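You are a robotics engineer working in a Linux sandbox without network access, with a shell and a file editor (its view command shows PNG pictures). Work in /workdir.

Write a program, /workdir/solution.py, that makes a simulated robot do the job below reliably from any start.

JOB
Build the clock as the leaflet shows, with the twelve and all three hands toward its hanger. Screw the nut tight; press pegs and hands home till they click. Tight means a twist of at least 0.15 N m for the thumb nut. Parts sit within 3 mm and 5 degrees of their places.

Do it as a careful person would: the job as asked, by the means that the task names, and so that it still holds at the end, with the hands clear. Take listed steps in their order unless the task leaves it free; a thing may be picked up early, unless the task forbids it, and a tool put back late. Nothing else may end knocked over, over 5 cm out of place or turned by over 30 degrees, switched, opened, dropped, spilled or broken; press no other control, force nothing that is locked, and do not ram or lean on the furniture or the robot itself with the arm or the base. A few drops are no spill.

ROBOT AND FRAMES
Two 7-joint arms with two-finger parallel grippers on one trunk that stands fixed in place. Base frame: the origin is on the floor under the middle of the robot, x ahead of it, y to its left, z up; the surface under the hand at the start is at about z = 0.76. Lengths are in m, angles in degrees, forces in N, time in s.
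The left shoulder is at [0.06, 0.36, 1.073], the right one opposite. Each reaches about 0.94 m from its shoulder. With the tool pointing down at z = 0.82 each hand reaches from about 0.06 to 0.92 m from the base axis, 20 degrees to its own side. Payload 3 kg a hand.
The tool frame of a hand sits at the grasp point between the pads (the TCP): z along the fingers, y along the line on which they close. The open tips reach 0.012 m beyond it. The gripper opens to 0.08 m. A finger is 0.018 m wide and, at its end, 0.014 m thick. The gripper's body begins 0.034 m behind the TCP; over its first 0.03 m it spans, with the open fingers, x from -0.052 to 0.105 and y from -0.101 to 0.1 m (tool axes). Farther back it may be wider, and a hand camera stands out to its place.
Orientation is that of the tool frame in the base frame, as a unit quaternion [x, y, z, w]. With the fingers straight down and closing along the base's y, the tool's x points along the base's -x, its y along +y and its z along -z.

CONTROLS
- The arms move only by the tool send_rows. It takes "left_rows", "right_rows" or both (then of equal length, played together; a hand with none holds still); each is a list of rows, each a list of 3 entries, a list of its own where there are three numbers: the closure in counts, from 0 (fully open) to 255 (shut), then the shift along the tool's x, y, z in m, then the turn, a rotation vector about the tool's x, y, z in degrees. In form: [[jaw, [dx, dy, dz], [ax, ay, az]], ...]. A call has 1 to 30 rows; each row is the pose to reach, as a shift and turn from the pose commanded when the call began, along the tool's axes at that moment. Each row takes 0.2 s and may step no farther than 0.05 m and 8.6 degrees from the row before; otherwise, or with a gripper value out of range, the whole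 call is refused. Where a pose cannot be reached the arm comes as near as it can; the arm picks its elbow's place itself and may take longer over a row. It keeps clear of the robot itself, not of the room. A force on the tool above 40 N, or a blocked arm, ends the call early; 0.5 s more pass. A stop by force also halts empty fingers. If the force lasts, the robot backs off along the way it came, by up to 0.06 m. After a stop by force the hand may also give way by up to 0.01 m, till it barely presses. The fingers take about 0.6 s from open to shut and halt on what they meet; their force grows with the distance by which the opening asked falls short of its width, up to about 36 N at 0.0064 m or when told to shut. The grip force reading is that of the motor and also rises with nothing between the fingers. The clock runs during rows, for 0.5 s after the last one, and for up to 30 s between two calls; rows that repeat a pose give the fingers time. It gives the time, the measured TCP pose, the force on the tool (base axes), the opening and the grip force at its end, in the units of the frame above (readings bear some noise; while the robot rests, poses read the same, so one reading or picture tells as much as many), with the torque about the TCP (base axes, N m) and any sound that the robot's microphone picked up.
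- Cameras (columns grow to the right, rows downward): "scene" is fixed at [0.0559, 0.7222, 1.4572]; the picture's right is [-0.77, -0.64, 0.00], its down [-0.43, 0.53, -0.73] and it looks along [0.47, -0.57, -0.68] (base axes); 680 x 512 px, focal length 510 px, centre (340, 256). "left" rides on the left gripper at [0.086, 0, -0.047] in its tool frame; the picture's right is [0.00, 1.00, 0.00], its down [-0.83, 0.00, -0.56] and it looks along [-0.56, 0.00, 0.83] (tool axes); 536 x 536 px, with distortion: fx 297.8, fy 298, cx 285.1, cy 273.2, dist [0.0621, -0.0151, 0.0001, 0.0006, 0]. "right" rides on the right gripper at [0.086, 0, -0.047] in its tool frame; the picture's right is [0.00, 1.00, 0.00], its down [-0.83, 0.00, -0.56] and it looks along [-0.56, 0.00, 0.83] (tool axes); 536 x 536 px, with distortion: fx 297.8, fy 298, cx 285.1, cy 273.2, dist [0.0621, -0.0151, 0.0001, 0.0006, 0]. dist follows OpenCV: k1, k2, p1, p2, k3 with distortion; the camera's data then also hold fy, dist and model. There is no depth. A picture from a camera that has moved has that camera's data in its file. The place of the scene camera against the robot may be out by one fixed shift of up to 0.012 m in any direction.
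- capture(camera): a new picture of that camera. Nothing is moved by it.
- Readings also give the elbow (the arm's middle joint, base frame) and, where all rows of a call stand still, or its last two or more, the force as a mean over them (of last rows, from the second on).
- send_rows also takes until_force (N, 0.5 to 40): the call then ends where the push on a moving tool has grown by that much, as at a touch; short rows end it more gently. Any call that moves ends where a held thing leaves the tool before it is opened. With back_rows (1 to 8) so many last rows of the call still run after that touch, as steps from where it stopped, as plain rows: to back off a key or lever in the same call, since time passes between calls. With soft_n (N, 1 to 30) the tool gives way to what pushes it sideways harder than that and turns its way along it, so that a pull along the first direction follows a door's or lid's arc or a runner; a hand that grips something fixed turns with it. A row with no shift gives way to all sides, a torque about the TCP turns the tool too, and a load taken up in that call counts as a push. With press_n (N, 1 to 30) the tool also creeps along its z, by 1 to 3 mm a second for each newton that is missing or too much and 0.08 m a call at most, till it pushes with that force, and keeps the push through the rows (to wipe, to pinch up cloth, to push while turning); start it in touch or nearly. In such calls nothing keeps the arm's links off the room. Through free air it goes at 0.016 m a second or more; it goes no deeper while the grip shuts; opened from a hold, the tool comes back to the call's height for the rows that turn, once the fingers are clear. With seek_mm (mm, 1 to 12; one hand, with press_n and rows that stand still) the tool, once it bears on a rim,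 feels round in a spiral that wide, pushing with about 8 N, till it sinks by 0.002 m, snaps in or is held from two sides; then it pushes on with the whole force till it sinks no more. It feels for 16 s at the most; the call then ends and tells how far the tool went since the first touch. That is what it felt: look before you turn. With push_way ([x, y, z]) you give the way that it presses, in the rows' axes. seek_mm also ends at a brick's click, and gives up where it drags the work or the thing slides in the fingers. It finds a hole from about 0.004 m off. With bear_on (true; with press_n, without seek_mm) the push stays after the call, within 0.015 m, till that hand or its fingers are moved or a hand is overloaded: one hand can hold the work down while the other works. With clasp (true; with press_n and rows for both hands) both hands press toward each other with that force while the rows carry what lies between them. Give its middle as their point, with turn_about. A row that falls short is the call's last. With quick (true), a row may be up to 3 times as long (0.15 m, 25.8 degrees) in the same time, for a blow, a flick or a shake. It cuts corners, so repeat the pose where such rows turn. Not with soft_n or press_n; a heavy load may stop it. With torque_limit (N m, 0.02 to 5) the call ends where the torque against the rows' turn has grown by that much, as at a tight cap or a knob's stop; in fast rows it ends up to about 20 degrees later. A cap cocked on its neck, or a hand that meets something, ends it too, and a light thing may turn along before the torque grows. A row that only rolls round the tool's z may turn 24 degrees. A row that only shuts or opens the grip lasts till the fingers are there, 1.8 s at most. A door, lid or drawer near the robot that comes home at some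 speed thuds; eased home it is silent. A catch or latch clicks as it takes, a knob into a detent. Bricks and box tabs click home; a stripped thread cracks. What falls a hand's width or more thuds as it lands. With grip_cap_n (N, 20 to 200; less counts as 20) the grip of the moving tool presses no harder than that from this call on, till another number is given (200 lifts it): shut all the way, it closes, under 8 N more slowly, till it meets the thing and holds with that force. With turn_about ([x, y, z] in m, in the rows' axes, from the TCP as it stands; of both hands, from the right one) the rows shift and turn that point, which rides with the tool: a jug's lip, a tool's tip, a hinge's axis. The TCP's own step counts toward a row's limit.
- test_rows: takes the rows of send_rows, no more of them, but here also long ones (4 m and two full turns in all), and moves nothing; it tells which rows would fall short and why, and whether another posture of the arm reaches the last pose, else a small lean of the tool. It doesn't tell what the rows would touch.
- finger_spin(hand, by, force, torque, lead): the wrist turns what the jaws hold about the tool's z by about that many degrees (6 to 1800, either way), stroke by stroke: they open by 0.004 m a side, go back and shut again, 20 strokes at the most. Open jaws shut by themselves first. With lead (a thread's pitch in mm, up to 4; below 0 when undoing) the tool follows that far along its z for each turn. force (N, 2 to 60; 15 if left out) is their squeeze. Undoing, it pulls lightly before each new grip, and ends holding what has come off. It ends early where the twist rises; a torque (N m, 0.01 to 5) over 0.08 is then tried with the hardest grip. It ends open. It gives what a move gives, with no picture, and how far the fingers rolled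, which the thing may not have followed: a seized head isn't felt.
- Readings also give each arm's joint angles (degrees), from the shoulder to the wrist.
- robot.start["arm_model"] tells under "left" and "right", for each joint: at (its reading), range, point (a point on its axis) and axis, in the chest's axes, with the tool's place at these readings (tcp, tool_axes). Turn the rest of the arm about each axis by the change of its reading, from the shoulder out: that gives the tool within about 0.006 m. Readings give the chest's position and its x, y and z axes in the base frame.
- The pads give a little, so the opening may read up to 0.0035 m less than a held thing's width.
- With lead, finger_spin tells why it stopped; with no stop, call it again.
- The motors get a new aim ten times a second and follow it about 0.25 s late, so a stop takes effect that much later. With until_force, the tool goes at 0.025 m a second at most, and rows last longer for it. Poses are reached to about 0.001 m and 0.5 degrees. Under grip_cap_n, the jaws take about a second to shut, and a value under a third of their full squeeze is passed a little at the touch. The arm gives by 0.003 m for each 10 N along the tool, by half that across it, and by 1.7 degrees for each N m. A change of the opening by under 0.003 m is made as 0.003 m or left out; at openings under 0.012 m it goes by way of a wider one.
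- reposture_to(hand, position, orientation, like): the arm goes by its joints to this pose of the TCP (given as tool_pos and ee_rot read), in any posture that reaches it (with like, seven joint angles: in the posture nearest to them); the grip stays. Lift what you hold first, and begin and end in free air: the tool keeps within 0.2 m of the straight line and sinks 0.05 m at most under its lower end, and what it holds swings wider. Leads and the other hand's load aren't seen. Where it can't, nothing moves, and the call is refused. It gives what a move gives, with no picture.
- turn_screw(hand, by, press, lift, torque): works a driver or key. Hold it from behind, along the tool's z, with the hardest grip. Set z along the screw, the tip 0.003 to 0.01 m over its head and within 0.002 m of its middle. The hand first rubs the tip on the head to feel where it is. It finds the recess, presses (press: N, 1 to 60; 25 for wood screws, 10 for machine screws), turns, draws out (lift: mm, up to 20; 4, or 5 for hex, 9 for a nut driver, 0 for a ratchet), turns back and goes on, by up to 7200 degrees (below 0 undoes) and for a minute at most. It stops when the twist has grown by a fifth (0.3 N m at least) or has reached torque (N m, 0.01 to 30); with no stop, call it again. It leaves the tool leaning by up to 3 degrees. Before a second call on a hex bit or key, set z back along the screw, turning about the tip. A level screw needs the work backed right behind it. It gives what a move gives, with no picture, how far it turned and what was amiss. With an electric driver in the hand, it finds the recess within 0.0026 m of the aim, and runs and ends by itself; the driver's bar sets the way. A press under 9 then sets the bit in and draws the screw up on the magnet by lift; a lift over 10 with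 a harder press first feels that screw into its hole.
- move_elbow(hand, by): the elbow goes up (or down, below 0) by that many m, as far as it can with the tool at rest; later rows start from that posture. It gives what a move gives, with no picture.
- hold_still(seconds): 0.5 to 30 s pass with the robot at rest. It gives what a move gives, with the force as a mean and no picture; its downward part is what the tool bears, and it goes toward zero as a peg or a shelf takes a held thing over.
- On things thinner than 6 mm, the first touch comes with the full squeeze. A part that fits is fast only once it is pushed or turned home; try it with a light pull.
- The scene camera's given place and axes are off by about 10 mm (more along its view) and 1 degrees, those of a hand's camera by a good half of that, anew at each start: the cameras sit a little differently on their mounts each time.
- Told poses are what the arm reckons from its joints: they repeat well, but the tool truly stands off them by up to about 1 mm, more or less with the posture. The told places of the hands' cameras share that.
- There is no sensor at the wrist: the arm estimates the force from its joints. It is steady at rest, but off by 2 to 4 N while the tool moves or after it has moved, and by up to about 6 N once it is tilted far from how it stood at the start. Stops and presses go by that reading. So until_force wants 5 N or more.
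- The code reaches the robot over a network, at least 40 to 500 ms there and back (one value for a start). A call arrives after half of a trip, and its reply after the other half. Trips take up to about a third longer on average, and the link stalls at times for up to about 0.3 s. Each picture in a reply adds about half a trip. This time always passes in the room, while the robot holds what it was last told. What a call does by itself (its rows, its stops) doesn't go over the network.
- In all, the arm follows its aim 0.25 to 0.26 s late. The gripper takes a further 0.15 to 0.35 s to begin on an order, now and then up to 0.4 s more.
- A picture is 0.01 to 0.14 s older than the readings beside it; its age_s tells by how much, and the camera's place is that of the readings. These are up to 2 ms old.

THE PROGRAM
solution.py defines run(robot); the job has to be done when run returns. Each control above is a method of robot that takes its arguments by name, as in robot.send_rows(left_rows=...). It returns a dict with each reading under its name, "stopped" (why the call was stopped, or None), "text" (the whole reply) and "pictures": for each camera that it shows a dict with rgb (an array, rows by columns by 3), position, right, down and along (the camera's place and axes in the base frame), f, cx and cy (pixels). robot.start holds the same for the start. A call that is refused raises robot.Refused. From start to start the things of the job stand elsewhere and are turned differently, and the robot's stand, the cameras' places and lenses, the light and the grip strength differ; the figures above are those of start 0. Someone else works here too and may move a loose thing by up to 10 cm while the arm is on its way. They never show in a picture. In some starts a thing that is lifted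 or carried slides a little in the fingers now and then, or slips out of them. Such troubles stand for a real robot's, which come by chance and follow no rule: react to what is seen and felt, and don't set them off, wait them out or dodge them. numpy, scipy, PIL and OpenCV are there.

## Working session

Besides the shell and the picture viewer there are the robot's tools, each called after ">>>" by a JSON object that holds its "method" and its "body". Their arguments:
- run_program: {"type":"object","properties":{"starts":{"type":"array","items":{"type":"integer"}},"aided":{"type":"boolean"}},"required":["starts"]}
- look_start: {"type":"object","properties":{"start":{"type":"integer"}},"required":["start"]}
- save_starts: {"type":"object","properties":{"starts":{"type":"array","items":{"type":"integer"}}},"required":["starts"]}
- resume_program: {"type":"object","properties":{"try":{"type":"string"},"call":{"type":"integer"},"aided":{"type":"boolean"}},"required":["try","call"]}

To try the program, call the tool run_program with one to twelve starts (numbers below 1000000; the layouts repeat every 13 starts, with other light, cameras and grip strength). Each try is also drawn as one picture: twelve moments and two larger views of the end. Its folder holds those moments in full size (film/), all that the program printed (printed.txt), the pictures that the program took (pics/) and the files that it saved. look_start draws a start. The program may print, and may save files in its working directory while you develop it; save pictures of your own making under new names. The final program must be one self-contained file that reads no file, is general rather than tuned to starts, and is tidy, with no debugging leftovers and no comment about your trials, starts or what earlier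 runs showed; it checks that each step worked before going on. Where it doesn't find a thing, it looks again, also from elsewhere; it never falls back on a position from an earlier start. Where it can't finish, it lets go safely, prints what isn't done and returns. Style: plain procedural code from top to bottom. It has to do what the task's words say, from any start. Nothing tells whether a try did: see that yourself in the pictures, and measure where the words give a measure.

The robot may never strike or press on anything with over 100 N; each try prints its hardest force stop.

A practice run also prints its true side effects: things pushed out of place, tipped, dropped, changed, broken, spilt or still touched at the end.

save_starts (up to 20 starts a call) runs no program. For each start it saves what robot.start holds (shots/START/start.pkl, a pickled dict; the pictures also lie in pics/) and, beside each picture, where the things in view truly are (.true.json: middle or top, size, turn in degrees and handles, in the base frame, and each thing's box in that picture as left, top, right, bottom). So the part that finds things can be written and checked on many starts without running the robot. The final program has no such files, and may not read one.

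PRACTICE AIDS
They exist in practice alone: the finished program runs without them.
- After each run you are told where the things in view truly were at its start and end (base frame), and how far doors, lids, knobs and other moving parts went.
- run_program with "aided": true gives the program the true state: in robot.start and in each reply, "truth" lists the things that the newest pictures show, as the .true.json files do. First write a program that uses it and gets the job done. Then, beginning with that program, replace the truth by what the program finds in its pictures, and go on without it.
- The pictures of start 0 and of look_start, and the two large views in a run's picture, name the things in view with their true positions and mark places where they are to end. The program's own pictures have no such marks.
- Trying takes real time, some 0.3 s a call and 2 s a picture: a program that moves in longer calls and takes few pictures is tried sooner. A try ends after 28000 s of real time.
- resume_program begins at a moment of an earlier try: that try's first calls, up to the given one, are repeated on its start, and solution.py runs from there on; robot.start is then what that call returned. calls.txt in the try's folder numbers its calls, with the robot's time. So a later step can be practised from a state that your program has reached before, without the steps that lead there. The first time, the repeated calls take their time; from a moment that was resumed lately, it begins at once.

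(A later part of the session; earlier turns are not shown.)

```bash
cd /workdir/dev; cat src/e_find.py
```

```text
# ---------------------------------------------------------------- finding the board

def view_pose(target, distance, yaw, pitch):
    """The tool pose from which the hand camera looks at a point."""
    axes = attitude(yaw, pitch)
    return target - axes @ (distance * np.array([-0.56, 0, 0.83]) + CAMERA_AT), axes


def look_from(arm, poses, furniture=0.008):
    """Take a picture from the first of these poses that is free and in reach; None if none is."""
    points = carried_points(arm)
    for at, axes in poses:
        placed = points @ axes.T + at
        if 'at' in board and (clearances(placed, obstacles()).min() < 0.008 or room_to_furniture(placed) < furniture):
            continue
        joints = posture_for(arm, at, axes)
        if joints is not None:
            travel(arm, joints, axes)
            return look(arm)
    return None


def balance_white(views, points):
    """Scale a camera's colours so that the mat, seen at these points, is grey."""
    state = arms[views[0]['arm']]
    samples = [sample(view, points) for view in views]
    middle = np.median(np.concatenate([colours[seen] for colours, seen in samples]), axis=0)
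    state['balance'] = (state['balance'] * middle[1] / middle).astype(np.float32)


def spot_board(view):
    """Make out the peg tray and the case in an overhead picture. Returns whether both show."""
    step, mat_height = 0.002, TABLE_HEIGHT - TABLE_TOP
    points = plane_points(np.array([0.55, 0, mat_height + TRAY_TOP]), np.eye(3), (0.35, 0.55), step)
    balance_white([view], points[100:250, 100:400])
    colours, seen = sample(view, points)
    light, redness, yellowness = tints(colours)
    usual = np.median(light[100:250, 100:400][seen[100:250, 100:400]])
    wood = seen & (redness > 0.1) & (yellowness > 0.1) & (light > usual - 0.4)
    wood = cv2.morphologyEx(ndimage.binary_fill_holes(wood).astype(np.uint8), cv2.MORPH_OPEN, disc(7))
    brown = (seen & (redness > 0.1) & (light < usual - 0.15)).astype(np.float32)
    ring = disc(0.088 / step).astype(np.float32)
    roundness = cv2.filter2D(brown + np.float32(0.3) * ~seen, -1, ring / ring.sum(),
                             borderType=cv2.BORDER_CONSTANT)
    for outline in cv2.findContours(wood, cv2.RETR_EXTERNAL, cv2.CHAIN_APPROX_NONE)[0]:
        corners = points[outline[:, 0, 1], outline[:, 0, 0], :2].astype(np.float32)
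        centre, sides, slant = cv2.minAreaRect(corners)
        if np.abs(np.sort(sides) - [2 * TRAY[2], 2 * TRAY[3]]).max() < 0.015 and roundness.max() > 0.5:
            case = points[np.unravel_index(roundness.argmax(), roundness.shape)]
            axes = turn(Z, wrap(slant + (90 if sides[0] > sides[1] else 0), 180))
            board.update(at=np.array([*centre, mat_height]), axes=axes, hanger=axes[:, 0])
            board['shaft'] = at_height(rays_to_height(camera_pose(view)[0], case, CASE_RIM / 2), 0)
            return True
    return False


def find_board():
    for arm in ARMS:
        set_opening(arm, FULL_OPENING)
    for x, y in ((0.52, -0.06), (0.58, -0.15), (0.46, -0.1), (0.52, 0.04), (0.5, -0.3)):
        view = look_from('right', [(np.array([x, y, 1.11]), attitude(0, 30))])
        if view and spot_board(view):
            return
    raise Setback('the peg tray and the case are not in sight')


def fit_holes(views, pattern, at, yaw, slack, tolerance, calibration=None):
    """Fit a level pattern of holes to the dark spots in the views.

    `slack` tells how far x, y, z and yaw may change. With a calibration, that of the camera is
    fitted too. Returns position, yaw, calibration and the number of spots that agree.
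    """
    start = np.r_[at, yaw, [] if calibration is None else calibration]
    slack = np.r_[slack, [] if calibration is None else [0.02] * 3 + [2] * 3]
    half = np.abs(pattern[:, :2]).max(0) + tolerance + 0.008

    def holes(values):
        return pattern @ turn(Z, values[3]).T + values[:3]

    pixels = []
    for view in views:
        spots = np.reshape(dark_spots(view, at, turn(Z, yaw), half), (-1, 3))
        apart = norm(spots[:, None] - holes(start), axis=2)
        near = apart.min(1) < tolerance
        pixels.append((view, project(view, spots[near]), apart.argmin(1)[near]))

    def residuals(values):
        trial = None if calibration is None else values[4:]
        return np.concatenate([(project(view, holes(values)[which], trial) - seen).ravel() * 2
                               for view, seen, which in pixels] + [(values - start) / slack])

    fit = least_squares(residuals, start, loss='soft_l1', x_scale=slack)
    misses = norm(fit.fun[:-len(start)].reshape(-1, 2), axis=1) / 2
    return fit.x[:3], fit.x[3], fit.x[4:], int(np.sum(misses < 2))


def calibrate(arm):
    """Find how the camera sits on the hand, from the tray's holes seen from several sides.

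    The first arm fixes the board frame; the other one's readings are shifted to agree with it.
    """
    state, views, offsets = arms[arm], [], []
    set_opening(arm, FULL_OPENING)
    for aside, yaw, pitch, distance in ((0.13, 0, 25, 0.24), (-0.13, 0, 25, 0.24), (0, -35, 10, 0.16),
                                        (0, 10, -5, 0.15), (0, 45, 32, 0.17), (0, 80, 0, 0.15), (0, 115, 22, 0.17)):
        target = from_board(0, aside if arm == ARMS[0] else max(aside, 0), TRAY_TOP)
        view = look_from(arm, [view_pose(target, distance, -SIDE[arm] * (yaw + extra), lean)
                               for extra in (0, 20, -20) for lean in (pitch, pitch / 2, 0)])
        if view:
            views.append(view)
            offsets.append(view['at'] - tool_pose(arm)[0])
    if len(views) < 4:
        raise Setback(f'the {arm} arm cannot look at the tray from enough sides')
    offset = np.mean(offsets, axis=0)
    for view in views:
        view['at'] = view['at'] - offset
    balance_white(views, plane_points(from_board(-0.13, -0.02, 0), board['axes'], (0.055, 0.14), 0.003))
    at, yaw = from_board(0, 0, TRAY_TOP), heading(board['axes'][:, 0])
    slack = [0.03, 0.03, 0.00002, 10 if arm == ARMS[0] else 0.02]
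    for tolerance in (0.021, 0.008, 0.002):
        at, yaw, state['calibration'], count = fit_holes(
            views, TRAY_HOLES, at, yaw, slack, tolerance, state['calibration'])
    if count < 4 * len(views):
        raise Setback(f'the {arm} camera does not make out the holes of the tray')
    if arm == ARMS[0]:
        board.update(at=at - TRAY_TOP * Z, axes=turn(Z, yaw))
    state['offset'] = state['offset'] + offset + level(at - board['at'])


# ---------------------------------------------------------------- finding the clock

def shaft_shape():
    """The shaft and what there is of gold round it at this stage, from the mat's level up."""
    fitted = board['fitted']
    foot = 47 if 'dial' in fitted else 29 if 'rubber washer' in fitted else 26
    rings = [piece + SEATS[name] * Z for name in ('brass washer', 'nut') if name in fitted
             for piece in KINDS[name]['shape']]
    return rings + [lathe((4, foot), (4, 59)), WHITE_STEP, lathe((1.5, 69), (1.5, 77))]


def screen_off(patch, shape, at, axes):
    """Leave out of a patch what this shape may cover."""
    covered = (silhouette(patch, shape, at, axes) > 0.1).astype(np.uint8)
    patch['seen'] = patch['seen'] & (cv2.dilate(covered, disc(0.0008 / patch['step'])) == 0)
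    patch['mask'] = patch['mask'] * patch['seen']


def locate_shaft(views, search=0.0):
    """Measure where the shaft stands. Returns whether the pictures bear it out."""
    shape, guess = shaft_shape(), board['shaft']
    patches = []
    for view in views:
        patch = make_patch(view, guess + 0.055 * Z, 'gold', 0.034 + search, 0.0004 + search / 40)
        load = arms[view['arm']]['load']
        if load:
            screen_off(patch, KINDS[load['kind']]['shape'], view['at'] + view['axes'] @ load['at'],
                       view['axes'] @ load['axes'])
        for name, seat in SEATS.items():
            if name in POINTERS and name in board['fitted']:
                screen_off(patch, KINDS[name]['shape'], guess + seat * Z, turn(Z, heading(board['hanger'])))
        patches.append(patch)
    span = np.linspace(-1, 1, 9) * max(search, 0.004)
    start = min(guess + grid_points(span, span, [0]),
                key=lambda at: np.sum(mismatch(patches, shape, at, np.eye(3)) ** 2))
    at, axes, _ = fit_pose(patches, shape, at_height(start, 0), np.eye(3), [0.01, 0.01, 0.0003, 0, 0, 0])
    found = overlap(patches, shape, at, axes) > 0.45
    if found:
        if 'face' in board:
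            board['face'] = board['face'] + level(at - guess)
        board['shaft'] = at
    return found


def locate_hanger(view):
    """Find the way from the shaft to the brass hanger. Returns whether it shows."""
    bearings = np.radians(np.arange(0, 360, 0.25))
    ways = np.c_[np.cos(bearings), np.sin(bearings), 0 * bearings]
    radii = np.linspace(0.097, 0.126, 30)
    colours, seen = sample(view, at_height(board['shaft'], HANGER_TOP) + ways[:, None] * radii[:, None])
    gold = colour_mask(colours, seen, 'gold', 0.001).mean(1)
    share = ndimage.uniform_filter1d(gold, 52, mode='wrap')
    near = ways @ ways[share.argmax()] > np.cos(np.radians(8.5))
    if share.max() < 0.5 or seen[near].mean() < 0.98:
        return False
    board['hanger'] = unit(gold[near] @ ways[near])
    return True


def flower_heading(views, face, yaw):
    """At which of twelve headings, 30 degrees apart, the blue flower is; None if glare hides it."""
    headings = yaw + np.arange(0, 360, 30)
    points = np.concatenate([plane_points(face + turn(Z, way) @ X * 0.038, np.eye(3), 0.008, 0.001)
                             for way in headings])
    blueness = np.zeros(12)
    for view in views:
        colours, seen = sample(view, points)
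        tint = np.where(seen, -tints(colours)[2], np.nan).reshape(12, -1).mean(1)
        if np.isfinite(tint).sum() > 3:
            blueness = np.fmax(blueness, tint - np.nanpercentile(tint, 70))
    second, first = np.sort(blueness)[-2:]
    return wrap(headings[blueness.argmax()]) if first > max(0.12, second + 0.07) else None


def measure_dial(views, face, expected=None):
    """The dial's pose from a rough place of its face, or None.

    The holes give its heading but for whole hours. The flower tells the twelve, or else the
    heading that is expected.
    """
    spots = [spot - face for view in views for spot in dark_spots(view, face, np.eye(3), 0.09)]
    phases = [np.exp(12j * np.radians(heading(spot))) for spot in spots if abs(norm(spot) - HOLE_RING) < 0.012]
    yaw = np.angle(np.sum(phases), deg=True) / 12
    for tolerance in (0.016, 0.003):
        face, yaw, _, count = fit_holes(views, DIAL_HOLES, face, yaw, [0.02, 0.02, 0.005, 20], tolerance)
    twelve = flower_heading(views, face, yaw)
    if twelve is None and expected is not None and abs(wrap(yaw - expected, 30)) < 6:
        twelve = expected + wrap(yaw - expected, 30)
    return (face + 0.005 * Z, turn(Z, twelve)) if count >= 6 and twelve is not None else None


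def spot_rim(views):
    """About where the face of the loose dial is, by its blue rim; or None."""
    step = 0.002
    points = plane_points(from_board(0, 0.25, 0.008), board['axes'], (0.35, 0.7), step)
    rim = disc(0.096 / step) - np.pad(disc(0.086 / step), 5)
    blue = np.max([colour_mask(*sample(view, points), 'blue', step) for view in views], axis=0)
    share = cv2.filter2D(blue, -1, rim / np.float32(rim.sum()), borderType=cv2.BORDER_CONSTANT)
    return points[np.unravel_index(share.argmax(), share.shape)] if share.max() > 0.12 else None


# ---------------------------------------------------------------- finding loose parts

def come_to_ground(eye, point):
    """The place on this line of sight that lies just over the tray, the mat or the like."""
    for top in sorted({solid[5] for solid in supports()}, reverse=True):
        spot = rays_to_height(eye, point, top + 0.005)
        if ground_height(spot) >= top:
            break
    return spot


def sightings_in(view, colour, centre, half):
    """Places where a patch of this colour is thick enough for a head or a hub, with its size."""
    step = 0.001
    points = plane_points(at_height(centre, 0.005), board['axes'], half, step)
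    mask = fill_holes(colour_mask(*sample(view, points), colour, step)) > 0.5
    depth = cv2.distanceTransform(mask.astype(np.uint8), cv2.DIST_L2, 5) * step
    peaks = (depth > 0.0036) & (depth < 0.022) & (depth >= cv2.dilate(depth, disc(6)) - 0.0003)
    labels, count = ndimage.label(peaks, np.ones((3, 3)))
    eye = camera_pose(view)[0]
    middles = np.round(ndimage.center_of_mass(peaks, labels, range(1, count + 1))).astype(int)
    return [(depth[row, column], come_to_ground(eye, points[row, column])) for row, column in middles]


def could_be_loose(spot):
    """Whether a part might lie here, and not a piece of the clock, the leaflet or the floor."""
    x, y, _ = to_board(spot)
    from_shaft = level(spot - board['shaft'])
    on_hanger = 0.08 < from_shaft @ board['hanger'] < 0.148 and norm(np.cross(from_shaft, board['hanger'])) < 0.02
    on_leaflet = x > 0.2 and y > 0.1
    seated = any(norm(level(spot - hole_at(hour))) < 0.011 for hour in board['pegs'])
    return (x > TABLE_EDGE - 0.003 and y > TABLE_END and norm(from_shaft) > 0.022
            and not (on_hanger or on_leaflet or seated))


def resting_poses(name, spot):
    """The ways in which such a part can lie at a place, as (shape, position, axes)."""
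    kind, ground = KINDS[name], ground_height(spot)
    shape = kind['shape']
    flat, side = (at_height(spot, ground + kind[size] / 2) for size in ('height', 'width'))
    if 'washer' in name:
        on_post = min(norm(to_board(spot)[:2] - centre) for centre in POSTS) < 0.008
        return [(shape, flat + on_post * POST_TOP * Z, np.eye(3))]
    if name == 'nut':
        return [(shape, flat, np.eye(3))] + [(shape, side, turn(Z, yaw) @ turn(Y, 90)) for yaw in range(0, 180, 30)]
    if 'peg' in name:
        poses = [(shape, side, turn(Z, yaw) @ turn(Y, 90)) for yaw in range(0, 360, 20)]
        poses += [(shape, side, turn(Z, yaw) @ turn(Y, 134)) for yaw in range(0, 360, 30)]     # on the bevel
        holes = [from_board(*hole) for hole in TRAY_HOLES] + [hole_at(hour) for hour in range(12) if 'face' in board]
        if norm(level(spot - holes), axis=1).min() < 0.009:
            return poses + [([PEG_HEAD], flat, np.eye(3))]
        return poses + [(shape, flat, turn(X, 180)), (shape, at_height(spot, ground + PEG_TIP), np.eye(3))]
    dip = np.degrees(kind['width'] / 2 / reach_of(shape))
    rolls = ((flat, np.eye(3)), (flat, turn(Y, 1.1 * dip) @ turn(X, 180)),
             (side, turn(Y, dip) @ turn(X, 90)), (side, turn(Y, dip) @ turn(X, -90)))
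    return [(shape, at, turn(Z, yaw) @ roll) for yaw in range(0, 360, 5) for at, roll in rolls]


def grounds_near(spot):
    return {ground_height(spot + shift) for shift in grid_points([-0.014, 0, 0.014], [-0.014, 0, 0.014], [0])}


def peg_kind(hour):
    return 'red peg' if hour % 3 == 0 else 'gold peg'


def still_loose(name):
    if 'peg' in name:
        return any(peg_kind(hour) == name for hour in range(1, 13) if hour not in board['pegs'])
    return name not in board['fitted']


def loose_patches(views, centre, colour, half, step):
    """Patches round a loose part, without the pegs of its colour that are home in the dial."""
    patches = [make_patch(view, centre, colour, half, step) for view in views]
    for hour in board['pegs']:
        if peg_kind(hour) == f'{colour} peg' and norm(hole_at(hour) - centre) < half + 0.03:
            for patch in patches:
                screen_off(patch, [PEG_HEAD], hole_at(hour) + 0.006 * Z, np.eye(3))
    return patches


def best_guess(views, colour, spot, uneven):
    """The kind and the resting pose that explain the views best, with that pose roughly fitted."""
    guesses = []
    for name, kind in KINDS.items():
        if kind['colour'] != colour or not still_loose(name):
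            continue
        half = 0.094 if name in POINTERS else 0.028
        patches = loose_patches(views, spot, colour, half, 0.001)
        blank = sum(np.sum((patch['mask'] * patch['weight']) ** 2) for patch in patches)
        tried = []
        for pose in sorted(resting_poses(name, spot), key=lambda pose: np.sum(mismatch(patches, *pose) ** 2)):
            if len(tried) < 6 and all(norm(rotation_vector(pose[2] @ other.T)) > 25 for other in tried):
                tried.append(pose[2])
                slack = [0.01, 0.01, 0.004 if uneven else 0.001, 1, 1, 30]
                at, axes, left = fit_pose(patches, *pose, slack, rounds=5)
                guesses.append((blank - left, name, pose, at, axes))
    return max(guesses, key=lambda guess: guess[0])[1:] if guesses else None


def identify(views, colour, spot):
    """The part of this colour that best explains what the views show at a place; or None."""
    def in_sight(view):
        return sample(view, plane_points(spot, np.eye(3), 0.006, 0.003))[1].mean() > 0.7

    views = sorted(filter(in_sight, views), key=lambda view: norm(camera_pose(view)[0] - spot))[:3]
    grounds = grounds_near(spot)
    uneven = len(grounds) > 1
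    guess = views and best_guess(views, colour, spot, uneven)
    if not guess:
        return None
    name, (shape, rest_at, rest_axes), at, axes = guess
    eye = camera_pose(views[0])[0]
    step = 0.0005 if norm(eye - spot) < 0.2 else 0.0008
    patches = loose_patches(views, at, colour, reach_of(shape) + 0.008, step)
    axes = axes @ align(rest_axes[2], axes[2])
    at, axes, left = fit_pose(patches, shape, at, axes, [0.01, 0.01, 0.003 if uneven else 0.001, 0, 0, 30])
    leaning = fit_pose(patches, shape, at, axes, [0.01, 0.01, 0.003, 12, 12, 30])
    leans = left - leaning[2] > (0.15 if uneven else 0.4) * left and norm(rotation_vector(leaning[1] @ axes.T)) > 6
    if leans:
        at, axes, _ = leaning
    quality = overlap(patches, shape, at, axes)
    # What a part rests on tells its height better than the pictures do.
    height = min((ground + height_of(rest_at) - ground_height(spot) for ground in grounds),
                 key=lambda height: abs(height - height_of(at)))
    if not leans and (len(views) == 1 or abs(height - height_of(at)) < 0.004):
        at = at_height(rays_to_height(eye, at, np.clip(height_of(at), height - 0.0015, height + 0.0015)), height)
    return {'kind': name, 'at': at, 'axes': axes, 'quality': quality} if quality > 0.5 else None


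def covered_by_part(spot, found):
    solids = [solid for part in found for solid in part_solids(part)]
    return bool(solids) and outline_distance(to_board(spot), solids).min() < 0.004


def find_parts(views, colours, centre, half):
    """All loose parts of these colours that the views show in a stretch of the table."""
    found = []
    for colour in colours:
        sightings = [each for view in views for each in sightings_in(view, colour, centre, half)]
        tried, same_colour = [], []
        for _, spot in sorted(sightings, key=lambda sighting: -sighting[0]):
            fresh = all(norm(spot - other) > 0.006 for other in tried) and not covered_by_part(spot, same_colour)
            if fresh and could_be_loose(spot):
                tried.append(spot)
                part = identify(views, colour, spot)
                if part and could_be_loose(part['at']) and not covered_by_part(part['at'], same_colour):
                    same_colour.append(part)
        found += same_colour
    return found


def survey(closely=False):
    """Look over the whole work place and list the loose parts anew. Returns the views."""
    if closely:
        stations = [(x, y, 0.24) for y in np.arange(-0.3, 0.7, 0.16) for x in (-0.14, 0.1)]
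    else:
        stations = [(-0.04, y, 0.33) for y in (-0.2, -0.02, 0.17, 0.33, 0.52)]
    views = []
    for x, y, distance in stations:
        arm = 'right' if y < 0.2 else 'left'
        if reading(arm, 'finger_gap') < FULL_OPENING - 0.005:
            set_opening(arm, FULL_OPENING)
        views.append(look_from(arm, [view_pose(from_board(x + (30 - pitch) * 0.002, y, 0), distance, yaw, pitch)
                                     for yaw in (0, -40, 40) for pitch in (30, 20, 10, 0)]))
    views = [view for view in views if view]
    inspected = [part for part in parts if part.get('looks')]
    parts.clear()
    face = None if 'dial' in board['fitted'] else spot_rim(views)
    if face is not None:
        pose = measure_dial(views, face)
        at, axes = pose or (face + 0.005 * Z, np.eye(3))
        parts.append({'kind': 'dial', 'at': at, 'axes': axes, 'twelve known': bool(pose)})
    for part in find_parts(views, ('gold', 'red', 'black'), from_board(0.03, 0.17, 0), (0.28, 0.64)):
        # What was seen from close by is trusted more, as long as the part has kept its place.
        parts.append(next((old for old in inspected if norm(old['at'] - part['at']) < 0.005), part))
    return views
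```

```bash
cd /workdir/dev; cat src/f_grip.py
```

```text
# ---------------------------------------------------------------- choosing a grip

HALF_GRIP = 0.0125      # at this depth the fingers leave half of a hub free for the other hand
STEM_MIDDLE = 0.0085    # from the middle of a peg's head
HEAD_ROOM = 0.0035      # the fingers come down beside a stem this far from its head


def grips_from_above(part):
    """Grips on a part that stands or lies flat, as (cost, use, axes, point held, width, depths)."""
    name, axis = part['kind'], part['axes'][:, 2]
    kind = KINDS[name]
    square = align(-Z, -np.sign(axis[2]) * axis)
    depths = {'dial': (0.011, 0.012), 'rubber washer': (0.008, 0.0095, 0.0113),
              'brass washer': (0.009, 0.0105, 0.0118)}.get(name, (0.009, 0.0105, 0.012, 0.0135))
    for count in range(24):
        yaw, ready, cost = 15 * count, axis[2] > np.cos(np.radians(9)), 0
        if name in POINTERS:
            # A hub is eight-sided and lies still in the fingers only by its flats.
            from_blade = 22.5 + yaw
            yaw, ready = heading(part['axes'][:, 0]) + from_blade, ready and count % 3 == 0
            cost = 2 * (abs(wrap(from_blade, 180)) > 45) + 0.5 * (abs(wrap(from_blade)) < 90)
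        if name in POINTERS and axis[2] < 0 and count % 3 == 0:
            yield cost, 'turn over', square @ attitude(yaw), part['at'], kind['width'], (HALF_GRIP,)
        if 'peg' in name and axis[2] < 0:
            yield 0, 'hand over', square @ attitude(yaw), part['at'] - STEM_MIDDLE * axis, STEM_WIDTH, (0.0095,)
        for pitch in (0, 20, -15, 35):
            yield (cost + abs(pitch) / 15, 'fit' if ready and pitch == 0 else 'shift',
                   square @ attitude(yaw, pitch), part['at'], kind['width'], depths)


def grips_from_the_side(part):
    """Grips on a part whose axis lies level, in the same form."""
    kind, at, axis = KINDS[part['kind']], part['at'], part['axes'][:, 2]
    peg = 'peg' in part['kind']
    depths = (0.0072, 0.0085, 0.0095, 0.0105)
    for yaw in (heading(axis), heading(axis) + 180):
        for pitch in (0, -12, 10, 25):
            for roll in (0, -12, 12, -22, 22):
                cost, axes = abs(pitch) / 15 + abs(roll) / 10, attitude(yaw, pitch, roll)
                if peg:
                    # The pads' edges hold the stem. The other hand can take a head that points away.
                    stem = at - STEM_MIDDLE * axis - 0.0065 * np.sign(axis @ axes[:, 0]) * axes[:, 0]
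                    use = 'hand over' if -16 < peg_lean(axes.T @ axis) < 13 else 'shift'
                    yield cost, use, axes, stem, STEM_WIDTH, depths
                if part['kind'] not in POINTERS:
                    yield cost + 0.5, 'shift', axes, at, kind['width'], (*depths, 0.012, 0.013)
                for skew in (-30, 30) if peg and abs(roll) < 20 else ():
                    yield cost + 4, 'shift', attitude(yaw + skew, pitch, roll), at, 0.0165, (0.0085, 0.012)
            ends = (at - 0.0035 * axis, PEG_LENGTH, (0.0065, 0.009, 0.0115)) if peg else (
                at, kind['height'], (0.0065, 0.009, 0.012, 0.0145))
            yield (abs(pitch) / 15 + peg, 'shift', attitude(yaw + 90, pitch), *ends)


def peg_lean(axis):
    """The slope of a peg in the tool frame: 0 with its head away from the camera, -90 with it ahead."""
    return np.degrees(np.arctan2(-axis[2], -axis[0]))


def grip_options(part, shift_only):
    """Every grip on a part, the least awkward first."""
    options = []
    styles = grips_from_above(part) if abs(part['axes'][2, 2]) > 0.75 else grips_from_the_side(part)
    for cost, use, axes, point, width, depths in styles:
        centred = width == STEM_WIDTH or part['kind'] == 'dial'
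        slide = HEAD_ROOM * part['axes'][:, 2] * (width == STEM_WIDTH)
        for aside in (0,) if centred else (0, -0.0035, 0.0035, -0.006, 0.006):
            purpose = 'shift' if aside or shift_only else use
            for depth in depths:
                for spare, squeeze in ((0.008, 0), (0.005, 1)):
                    options.append({
                        'cost': (cost + 6 * (purpose == 'shift') + 300 * abs(aside)
                                 + 400 * (depth - depths[0]) + squeeze + (purpose == 'shift' and centred)),
                        'use': purpose, 'axes': axes, 'at': point - axes @ [aside, 0, depth] - slide,
                        'slide': slide, 'width': width, 'opening': width + spare})
    return sorted(options, key=lambda option: option['cost'])


def crowding(points, axes, solids):
    """A cost for how close these points of the gripper come to other things on their way there."""
    if axes[2, 2] > -0.99:
        points = np.r_[points, points - 0.012 * axes[:, 2], points - 0.03 * axes[:, 2]]
    room, furniture = clearances(points, solids), room_to_furniture(points)
    if room.min() < -0.002 or furniture < FURNITURE_LEEWAY:
        return np.inf
    beside = solids[:, 5] > height_of(points).min()
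    return (5000 * max(0, -room.min()) + 500 * max(0, 0.003 - room[beside].min(initial=1))
            + 120 * max(0, 0.025 - furniture))


def solids_near(at, target=None):
    solids = obstacles(target)
    return solids[outline_distance(to_board(at), solids) < 0.14]


def effort(arm, joints):
    """A cost for a posture: far off, stretched out, near a joint's end, or where no way led before."""
    low, high = np.transpose(robot_state['model'][arm]['range'])
    spare = np.minimum(joints - low, high - joints).min()
    blocked = sum(which == arm and norm(level(at - forward(arm, joints)[0])) < 0.1 for which, at in board['blocked'])
    return (np.abs(joints - reading(arm, 'joint angles')).max() / 150 + max(0, 15 - spare) / 10
            + max(0, 120 - joints[3]) / 40 + abs(joints[2]) / 25 + 3 * blocked)


def hold_of(part, grip):
    """How the part will lie in the tool frame once the pads have squared it."""
    at, axes = grip['axes'].T @ (part['at'] - grip['at']), grip['axes'].T @ part['axes']
    axis = axes[:, 2]
    if abs(axis[1]) > 0.7:
        squared = align(axis, np.sign(axis[1]) * Y)
    else:
        squared, at = align(axis, unit(axis * [1, 0, 1])), at * [1, 0, 1]
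    lying = align(part['axes'][:, 2], np.sign(part['axes'][2, 2]) * Z if abs(part['axes'][2, 2]) > 0.75
                  else unit(level(part['axes'][:, 2])))
    return {'kind': part['kind'], 'at': at, 'axes': squared @ axes, 'width': grip['width'],
            'resting': lying @ grip['axes']}


def plan_grip(part, goal, shift_only, before=None):
    """The best grip of either arm on a part that is to end at `goal`, or None; ties go to the one before."""
    solids = solids_near(part['at'], part)
    best, postures = {'cost': np.inf}, {}
    for option in grip_options(part, shift_only):
        if option['cost'] >= best['cost']:
            break
        at, axes = option['at'], option['axes']
        swept = np.r_[gripper_points(option['opening']) @ axes.T + at,
                      gripper_points(option['width']) @ axes.T + at + option['slide']]
        cost = option['cost'] + crowding(swept, axes, solids)
        cost += sum(2.5 for old in board['failed grips'] if alike(option, old, 0.006, 10))
        cost += before is not None and not alike(option, before, np.inf, 10)
        for arm in ARMS if cost < best['cost'] else ():
            key = (arm, axes.tobytes(), option['use'])
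            if key not in postures:
                postures[key] = posture_for(arm, at, axes)
                if (postures[key] is None or posture_for(arm, at - 0.05 * axes[:, 2], axes) is None
                        or option['use'] == 'fit' and not plan_placing(arm, hold_of(part, option), goal)):
                    postures[key] = None
            if postures[key] is not None and cost + effort(arm, postures[key]) < best['cost']:
                best = {**option, 'arm': arm, 'cost': cost + effort(arm, postures[key])}
    return best if 'arm' in best else None


def alike(first, second, distance, degrees):
    return (norm(first['at'] - second['at']) < distance
            and norm(rotation_vector(first['axes'] @ second['axes'].T)) < degrees)


def holding_axes(load, yaw):
    """Tool axes that hold the load level, for a hand or the dial with its x at this heading."""
    axes = align(attitude(0) @ load['axes'][:, 2], Z) @ attitude(0)
    directed = load['kind'] in POINTERS or load['kind'] == 'dial'
    return turn(Z, yaw - directed * heading(axes @ load['axes'][:, 0])) @ axes


def plan_placing(arm, load, goal):
    """Tool axes and a posture that hold the load over its place; None if there are none."""
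    name = load['kind']
    directed = name in POINTERS or name == 'dial'
    solids = solids_near(goal)
    hover = goal + 0.04 * Z if 'peg' in name else at_height(goal, SHAFT_TOP + 0.025)
    plans = []
    for yaw in [heading(board['hanger'])] if directed else range(0, 360, 15):
        axes = holding_axes(load, yaw)
        cost = crowding((gripper_points(0.024) - load['at']) @ axes.T + goal, axes, solids) if 'peg' in name else 0
        plans.append((cost, axes))
    best = (np.inf, None, None)
    for cost, axes in sorted(plans, key=lambda plan: plan[0]):
        joints = posture_for(arm, hover - axes @ load['at'], axes) if cost < best[0] else None
        if joints is not None:
            cost += effort(arm, joints) + (abs(joints[6] + 45) / 40 if name == 'nut' else 0)
            best = min(best, (cost, axes, joints), key=lambda plan: plan[0])
    return best[1:] if best[0] < np.inf else None


# ---------------------------------------------------------------- picking up and putting down

def forget(part):
    parts[:] = [other for other in parts if other is not part]


def find_twelve(dial):
    """Look at the whole dial from one side after another, till no glare hides its flower."""
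    face = dial['at'] - 0.005 * Z
    for yaw, pitch in ((0, 10), (-60, 10), (60, 10), (-120, 15), (0, 40), (180, 15)):
        for arm in ARMS[::-1]:
            view = look_from(arm, [view_pose(face, 0.22, yaw, pitch)])
            pose = view and measure_dial([view], face)
            if pose:
                dial.update({'at': pose[0], 'axes': pose[1], 'twelve known': True})
                return
            if view:
                break
    raise Setback('the twelve of the dial does not show')


def look_again_at_dial(dial, views):
    face = spot_rim(views[:1])
    moved = face is None or norm(level(face - dial['at'])) > 0.01
    pose = face is not None and measure_dial(
        views, face, heading(dial['axes'][:, 0]) if dial['twelve known'] and not moved else None)
    if not pose:
        forget(dial)
        raise Setback('the dial is not where it was')
    dial.update({'at': pose[0], 'axes': pose[1], 'twelve known': True})


def look_again(part, views):
    """Bring a part and its neighbours up to date. Views from before it moved are dropped."""
    colour = KINDS[part['kind']]['colour']
    others = [other for other in parts if other is not part and other['kind'] != 'dial']
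    for half in (0.025, 0.13):
        found = [each for each in find_parts(views[-1:], [colour], part['at'], half)
                 if all(norm(each['at'] - other['at']) > 0.009 for other in others)]
        if found:
            break
    else:
        forget(part)
        raise Setback(f'the {part["kind"]} is not where it was')
    newest = min(found, key=lambda each: norm(each['at'] - part['at']))
    both = identify(views, colour, newest['at']) if len(views) > 1 else None
    if not both or both['quality'] < newest['quality'] - 0.15 and norm(newest['at'] - part['at']) > 0.003:
        del views[:-1]
        both = newest
    part.update(both, looks=part.get('looks', 0) + 1)
    for other in others:
        if norm(other['at'] - part['at']) < 0.05 and other['kind'] not in POINTERS:
            again = identify(views, KINDS[other['kind']]['colour'], other['at'])
            if again and again['kind'] == other['kind'] and norm(again['at'] - other['at']) < 0.007:
                other.update(again)


def approach(part, goal, shift_only=False):
    """Look at a part from far and near over its grip, till the plan holds. Returns the grip, or None."""
    if part.get('twelve known') is False:
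        find_twelve(part)
    views = []
    grip = plan_grip(part, goal, shift_only)
    for _ in range(6):
        if not grip:
            return None
        arm, at, axes = grip['arm'], grip['at'], grip['axes']
        steps_back = ((0.06, 0.09), (0.03, 0.11), (0, 0.09), (0, 0.05))
        if part['kind'] == 'dial':
            views, steps_back = [], ((0.09, 0.16), (0.05, 0.16), *steps_back)
        poses = [(at - axes @ [aside, 0, back], axes) for aside, back in steps_back]
        far = look_from(arm, poses) or look_from(arm, poses + [(at + 0.05 * Z, axes)], FURNITURE_LEEWAY)
        if not far:
            raise Setback(f'there is no room to look at the {part["kind"]}')
        views.append(far)
        for near in (False, True):
            if near:
                raised = grip['at'] - 0.07 * grip['axes'][:, 2]
                if norm(level(raised - arms[arm]['at'])) > 0.01:
                    move(arm, raised, grip['axes'], grip['opening'] + 0.012, step=0.03)
                move(arm, grip['at'] - 0.035 * grip['axes'][:, 2], grip['axes'], grip['opening'], until_force=12)
                views.append(look(arm))
            (look_again_at_dial if part['kind'] == 'dial' else look_again)(part, views)
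            before, grip = grip, plan_grip(part, goal, shift_only, grip)
            if not grip or grip['arm'] != arm or not alike(grip, before, 0.012 if near else 0.03, 12 if near else 32):
                break
        else:
            return grip
        if near:
            back_off(arm, 0.04)
    raise Setback(f'the {part["kind"]} does not keep its place')


def fingers_close_on(arm, width):
    """Shut the fingers. Returns whether they meet a thing of this width; the pads give a little."""
    return abs(set_opening(arm, 0) + 0.0012 - width) < 0.0028


def pick_up(part, grip):
    """Go down from the last look, grip the part and lift it."""
    arm, at, axes = grip['arm'], grip['at'], grip['axes']
    move(arm, at - 0.02 * axes[:, 2], axes, grip['opening'], step=0.01)
    blocked = reach_in(arm, at) > 0.002
    held_at = arms[arm]['at'] + grip['slide']
    if grip['slide'].any() and not blocked:
        # Half shut, the fingers go along the stem till their edges lie against the head.
        set_opening(arm, STEM_WIDTH + 0.003)
        move(arm, arms[arm]['at'] + 1.3 * grip['slide'], step=0.002, until_force=6)
    if blocked or not fingers_close_on(arm, grip['width']):
        board['failed grips'].append(grip)
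        set_opening(arm, grip['opening'])
        raise Setback(f'the fingers did not close on the {part["kind"]}')
    arms[arm]['load'] = hold_of(part, {**grip, 'at': held_at})
    forget(part)
    carry(arm, arms[arm]['at'] - 0.04 * axes[:, 2], step=0.02)


def see_load(view):
    """Measure how the part lies in the fingers; it may have slid."""
    load = arms[view['arm']]['load']
    kind = KINDS[load['kind']]
    at, axes = view['at'] + view['axes'] @ load['at'], view['axes'] @ load['axes']
    middle, half, slack = at, reach_of(kind['shape']) + 0.008, [0.0005, 0.0003, 0.001, 0, 2, 0]
    if load['kind'] in POINTERS:
        # One picture does not tell a blade's tilt from its heading, and the heading is what counts.
        middle, half, slack[4:] = at + 0.52 * half * axes[:, 0], 0.55 * half, [0, 5]
    patches = [make_patch(view, middle, kind['colour'], half, 0.0005)]
    at, axes, _ = fit_pose(patches, kind['shape'], at, axes, slack, view['axes'])
    if overlap(patches, kind['shape'], at, axes) > 0.6:
        load.update(at=view['axes'].T @ (at - view['at']), axes=view['axes'].T @ axes)


def free_spots(near, room):
    """Places on the mat with this much room round them, the nearest first; none lately tried."""
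    local = grid_points(np.arange(MAT_EDGE + 0.055, 0.09, 0.015), np.arange(-0.16, 0.6, 0.015), [0])
    local = local[outline_distance(local, obstacles()[2:]).min(1) > room]
    spots = local @ board['axes'].T + board['at']
    for tried in board['tried places'][-3:]:
        spots = spots[norm(level(spots - tried), axis=1) > 0.03]
    return spots[np.argsort(norm(spots - near, axis=1))]


def put_down(arm):
    """Lay the load on a free piece of the mat, the way up that suits the next grip."""
    load = arms[arm]['load']
    name, shape = load['kind'], KINDS[load['kind']]['shape']
    rise = (load['resting'] @ load['axes'])[2, 2]
    topple = rise < -0.75 if 'peg' in name else abs(rise) < 0.75
    opening = 0.045 if topple else load['width'] + 0.01
    outline = np.concatenate(shape) @ load['axes'].T + load['at']
    solids = obstacles()
    room = 0.1 if name == 'dial' else 0.06 if topple else 0.04
    for spot in free_spots(arms[arm]['at'], room)[::3][:25]:
        plans = []
        for spin in range(0, 360, 30):
            axes = turn(Z, spin) @ load['resting']
            lowest = min((outline @ axes[2]).min(), (gripper_points(opening) @ axes[2]).min() - 0.0005)
            at = spot - level(axes @ load['at']) - lowest * Z
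            placed = {'kind': name, 'at': at + axes @ load['at'], 'axes': axes @ load['axes']}
            feet = np.array(part_solids(placed))[:, :2]
            if (outline_distance(feet, solids[2:]).min() < 0.015 or outline_distance(feet, [MAT]).max() > -0.015
                    or crowding(gripper_points(opening) @ axes.T + at + 0.001 * Z, axes, solids) > 1):
                continue
            joints = posture_for(arm, at + 0.04 * Z, axes)
            if joints is not None and posture_for(arm, spot + 0.02 * Z, attitude(0)) is not None:
                stem_away = 'peg' in name and -placed['axes'][:, 2] @ board['axes'][:, 0] > -0.3
                plans.append((effort(arm, joints) + 2 * stem_away, at, axes, joints, placed))
        if plans:
            break
    else:
        raise Setback(f'there is no free place for the {name}')
    _, at, axes, joints, placed = min(plans, key=lambda plan: plan[0])
    travel(arm, joints, axes)
    carry(arm, at + 0.012 * Z, step=0.02)
    carry(arm, at - 0.0005 * Z, step=0.004, until_force=TOUCH)
    let_go(arm, opening)
    if topple:
        placed['at'] = tip_over(arm, placed)
    move(arm, arms[arm]['at'] + 0.05 * Z)
    parts.append(placed)


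def let_go(arm, opening):
    arms[arm]['load'] = None
    set_opening(arm, opening)


def tip_over(arm, part):
    """Push over a part that stands on its rim or on its head. Returns about where it lands."""
    kind, axis, closing = KINDS[part['kind']], part['axes'][:, 2], unit(level(arms[arm]['aim'][:, 1]))
    if 'peg' in part['kind']:
        way, height, half = -np.sign(closing @ board['axes'][:, 0] + 1e-6) * closing, 0.015, STEM_WIDTH / 2
    else:
        way, height, half = -unit(level(axis)), max(kind['height'] + 0.0015, kind['width'] / 2), kind['height'] / 2
    start = at_height(part['at'], height + FINGER_TIP)
    move(arm, start, align(arms[arm]['aim'][:, 2], -Z) @ arms[arm]['aim'])
    move(arm, start + way * (0.0225 - half + (1.25 if 'peg' in part['kind'] else 0.75) * kind['width']), step=0.004, until_force=TOUCH)
    return at_height(part['at'] + way * 0.85 * kind['width'], kind['height'] / 2)


def plan_shove(part):
    """The best way to push a part toward open ground, as (arm, axes, start, end); or None."""
    at, radius = part['at'], KINDS[part['kind']]['width'] / 2 + 0.004 * ('peg' in part['kind'])
    ground = ground_height(at)
    before = solids_near(at, part)
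    forget(part)
    after = solids_near(at)
    parts.append(part)
    standing = after[after[:, 5] > ground + 0.002]
    shut = gripper_points(0)
    plans = []
    for bearing in range(0, 360, 15):
        way = turn(Z, bearing) @ X
        track = to_board(at + np.outer([0.008, 0.016, 0.024, 0.035], way))
        rooms = outline_distance(track, standing).min(1, initial=0.04)
        edge = -outline_distance(track[-1], [TABLE])[0]
        if rooms.min() < 0.005 or edge < 0.03:
            continue
        for yaw, half in ((0, 0.009), (90, 0.014), (180, 0.009), (270, 0.014)):
            for pitch, roll in ((0, 0), (20, 0), (-15, 0), (0, 20), (0, -20)):
                axes = attitude(bearing + yaw, pitch, roll)
                for lift in (0.002, 0.005):
                    start = at_height(at - way * (radius + half + 0.002), ground + lift) - FINGER_TIP * axes[:, 2]
                    start = start + (ground + lift - height_of(shut @ axes.T + start).min()) * Z
                    stops = [shut @ axes.T + start + way * distance for distance in (0, 0.012, 0.024, 0.037)]
                    cost = crowding(stops[0], axes, before) + crowding(np.concatenate(stops[1:]), axes, after)
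                    cost += (abs(pitch) + abs(roll)) / 20 + 200 * lift - 150 * min(rooms[-1], edge - 0.02, 0.03)
                    plans.append((cost, axes, start, start + 0.037 * way))
    for cost, axes, start, end in sorted(plans, key=lambda plan: plan[0])[:60]:
        for arm in sorted(ARMS, key=lambda arm: -SIDE[arm] * at[1]) if cost < np.inf else ():
            if all(posture_for(arm, stop, axes) is not None for stop in (start - 0.05 * axes[:, 2], start, end)):
                return arm, axes, start, end
    return None


def shove(part):
    """Push a part that the fingers cannot get round to where they can, with the shut finger tips."""
    plan = part['kind'] != 'dial' and plan_shove(part)
    if not plan:
        raise Setback(f'the {part["kind"]} cannot be gripped where it lies')
    arm, axes, start, end = plan
    above = start - 0.05 * axes[:, 2]
    travel(arm, posture_for(arm, above, axes), axes)
    move(arm, above, axes, 0)
    move(arm, start - 0.025 * axes[:, 2], step=0.01)
    if reach_in(arm, start) < 0.003:
        move(arm, end, step=0.004, until_force=TOUCH)
        part.update(at=part['at'] + level(arms[arm]['at'] - start), looks=0)
    back_off(arm, 0.05)


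def set_aside(part):
    """Lay a part on a free piece of the mat."""
    grip = approach(part, board['shaft'], shift_only=True)
    if grip:
        pick_up(part, grip)
        put_down(grip['arm'])
    else:
        shove(part)


def taking_pose(giver):
    """The tool pose in which the other hand takes the load.

    It takes a peg by the head, from the side, and anything else face to face.
    """
    state = arms[giver]
    load = state['load']
    if 'peg' in load['kind']:
        along = -load['axes'][:, 2]
        closing = unit(along * along[1] - Y)
        at, axes = load['at'] - 0.009 * along, np.c_[np.cross(closing, along), closing, along]
    else:
        at, axes = np.array([load['at'][0], 0, 2 * FINGER_TIP + 0.0008]), turn(X, 180)
    return at, axes


def hand_over(giver):
    """Pass the load to the other hand: a peg to be held by its head, another part turned over."""
    taker, load = OTHER[giver], arms[giver]['load']
    name, width = load['kind'], KINDS[load['kind']]['width']
    yaw = heading(board['axes'][:, 0]) - 90 * SIDE[giver]
    lean = peg_lean(load['axes'][:, 2]) if 'peg' in name else -90
    meeting = from_board(0, -0.035, 0.1) if lean > -45 else from_board(0, 0.04, 0.16)
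    axes = attitude(yaw, lean / 2 - 45)
    offset, relative = taking_pose(giver)
    waiting = meeting + axes @ (offset - 0.085 * relative[:, 2])
    postures = [posture_for(arm, at, way, (-20, 0, -40))
                for arm, at, way in ((giver, meeting, axes), (taker, waiting, axes @ relative))]
    if any(joints is None for joints in postures):
        raise Setback('the hands cannot meet over the tray')
    travel(giver, postures[0], axes)
    travel(taker, postures[1], axes @ relative, company=True)
    see_load(look(giver))
    offset, relative = taking_pose(giver)
    at, axes = arms[giver]['at'] + arms[giver]['axes'] @ offset, arms[giver]['axes'] @ relative
    move(taker, at - 0.04 * axes[:, 2], axes, width + 0.012)
    look(taker)
    move(taker, at - 0.025 * axes[:, 2])
    missing = reach_in(taker, at)
    if missing:
        back_off(taker, 0.0008)
    if missing > 0.0025 or not fingers_close_on(taker, width):
        set_opening(taker, width + 0.012)
        check_load(giver, back_off(taker, 0.07))
        raise Setback(f'the {taker} hand could not take the {name}')
    let_go(giver, load['width'] + 0.014)
    arms[taker]['load'] = {'kind': name, 'at': relative.T @ (load['at'] - offset), 'width': width,
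                           'axes': relative.T @ load['axes'], 'resting': attitude(0)}
    carry(taker, at - 0.07 * axes[:, 2], step=0.025)
    return taker


def next_candidate(name):
    """The handiest part of this kind, or else one that looks much like it and is least examined."""
    for closely in (False, True, None):
        same = [part for part in parts if part['kind'] == name]
        similar = [part for part in parts if part['kind'] == LOOK_ALIKES.get(name) and part.get('looks', 0) < 2]
        if same or similar:
            return max(same, key=handiness) if same else min(similar, key=lambda part: part['quality'])
        if closely is not None:
            survey(closely)
    raise Setback(f'no {name} is in sight')


def fetch(name, goal):
    """Get a part of this kind into the fingers, the right way up. Returns the arm."""
    for _ in range(7):
        part = next_candidate(name)
        board['tried places'].append(part['at'])
        elsewhere = [old for old in board['failed grips'] if norm(level(old['at'] - part['at'])) > 0.025]
        stubborn = len(board['failed grips']) - len(elsewhere) > 2 and plan_shove(part)
        grip = None if stubborn else approach(part, goal)
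        if not grip:
            board['failed grips'] = elsewhere
            shove(part)
            continue
        if part['kind'] != name:
            back_off(grip['arm'], 0.04)
            continue
        pick_up(part, grip)
        if grip['use'] == 'fit':
            return grip['arm']
        if grip['use'] == 'hand over':
            return hand_over(grip['arm'])
        put_down(hand_over(grip['arm']) if grip['use'] == 'turn over' else grip['arm'])
    raise Setback(f'the {name} does not come to lie the right way up')


def handiness(part):
    """Higher for a part that has dropped on the dial, stands upright, lies free and is untried."""
    others = [norm(other['at'] - part['at']) for other in parts if other is not part]
    visits = sum(norm(spot - part['at']) < 0.008 for spot in board['tried places'])
    return (4 * (height_of(part['at']) > DIAL_FACE) + (part['axes'][2, 2] > 0.9) / 2 + 10 * min([0.05] + others)
            + 2 * part.get('quality', 2) - visits)
```

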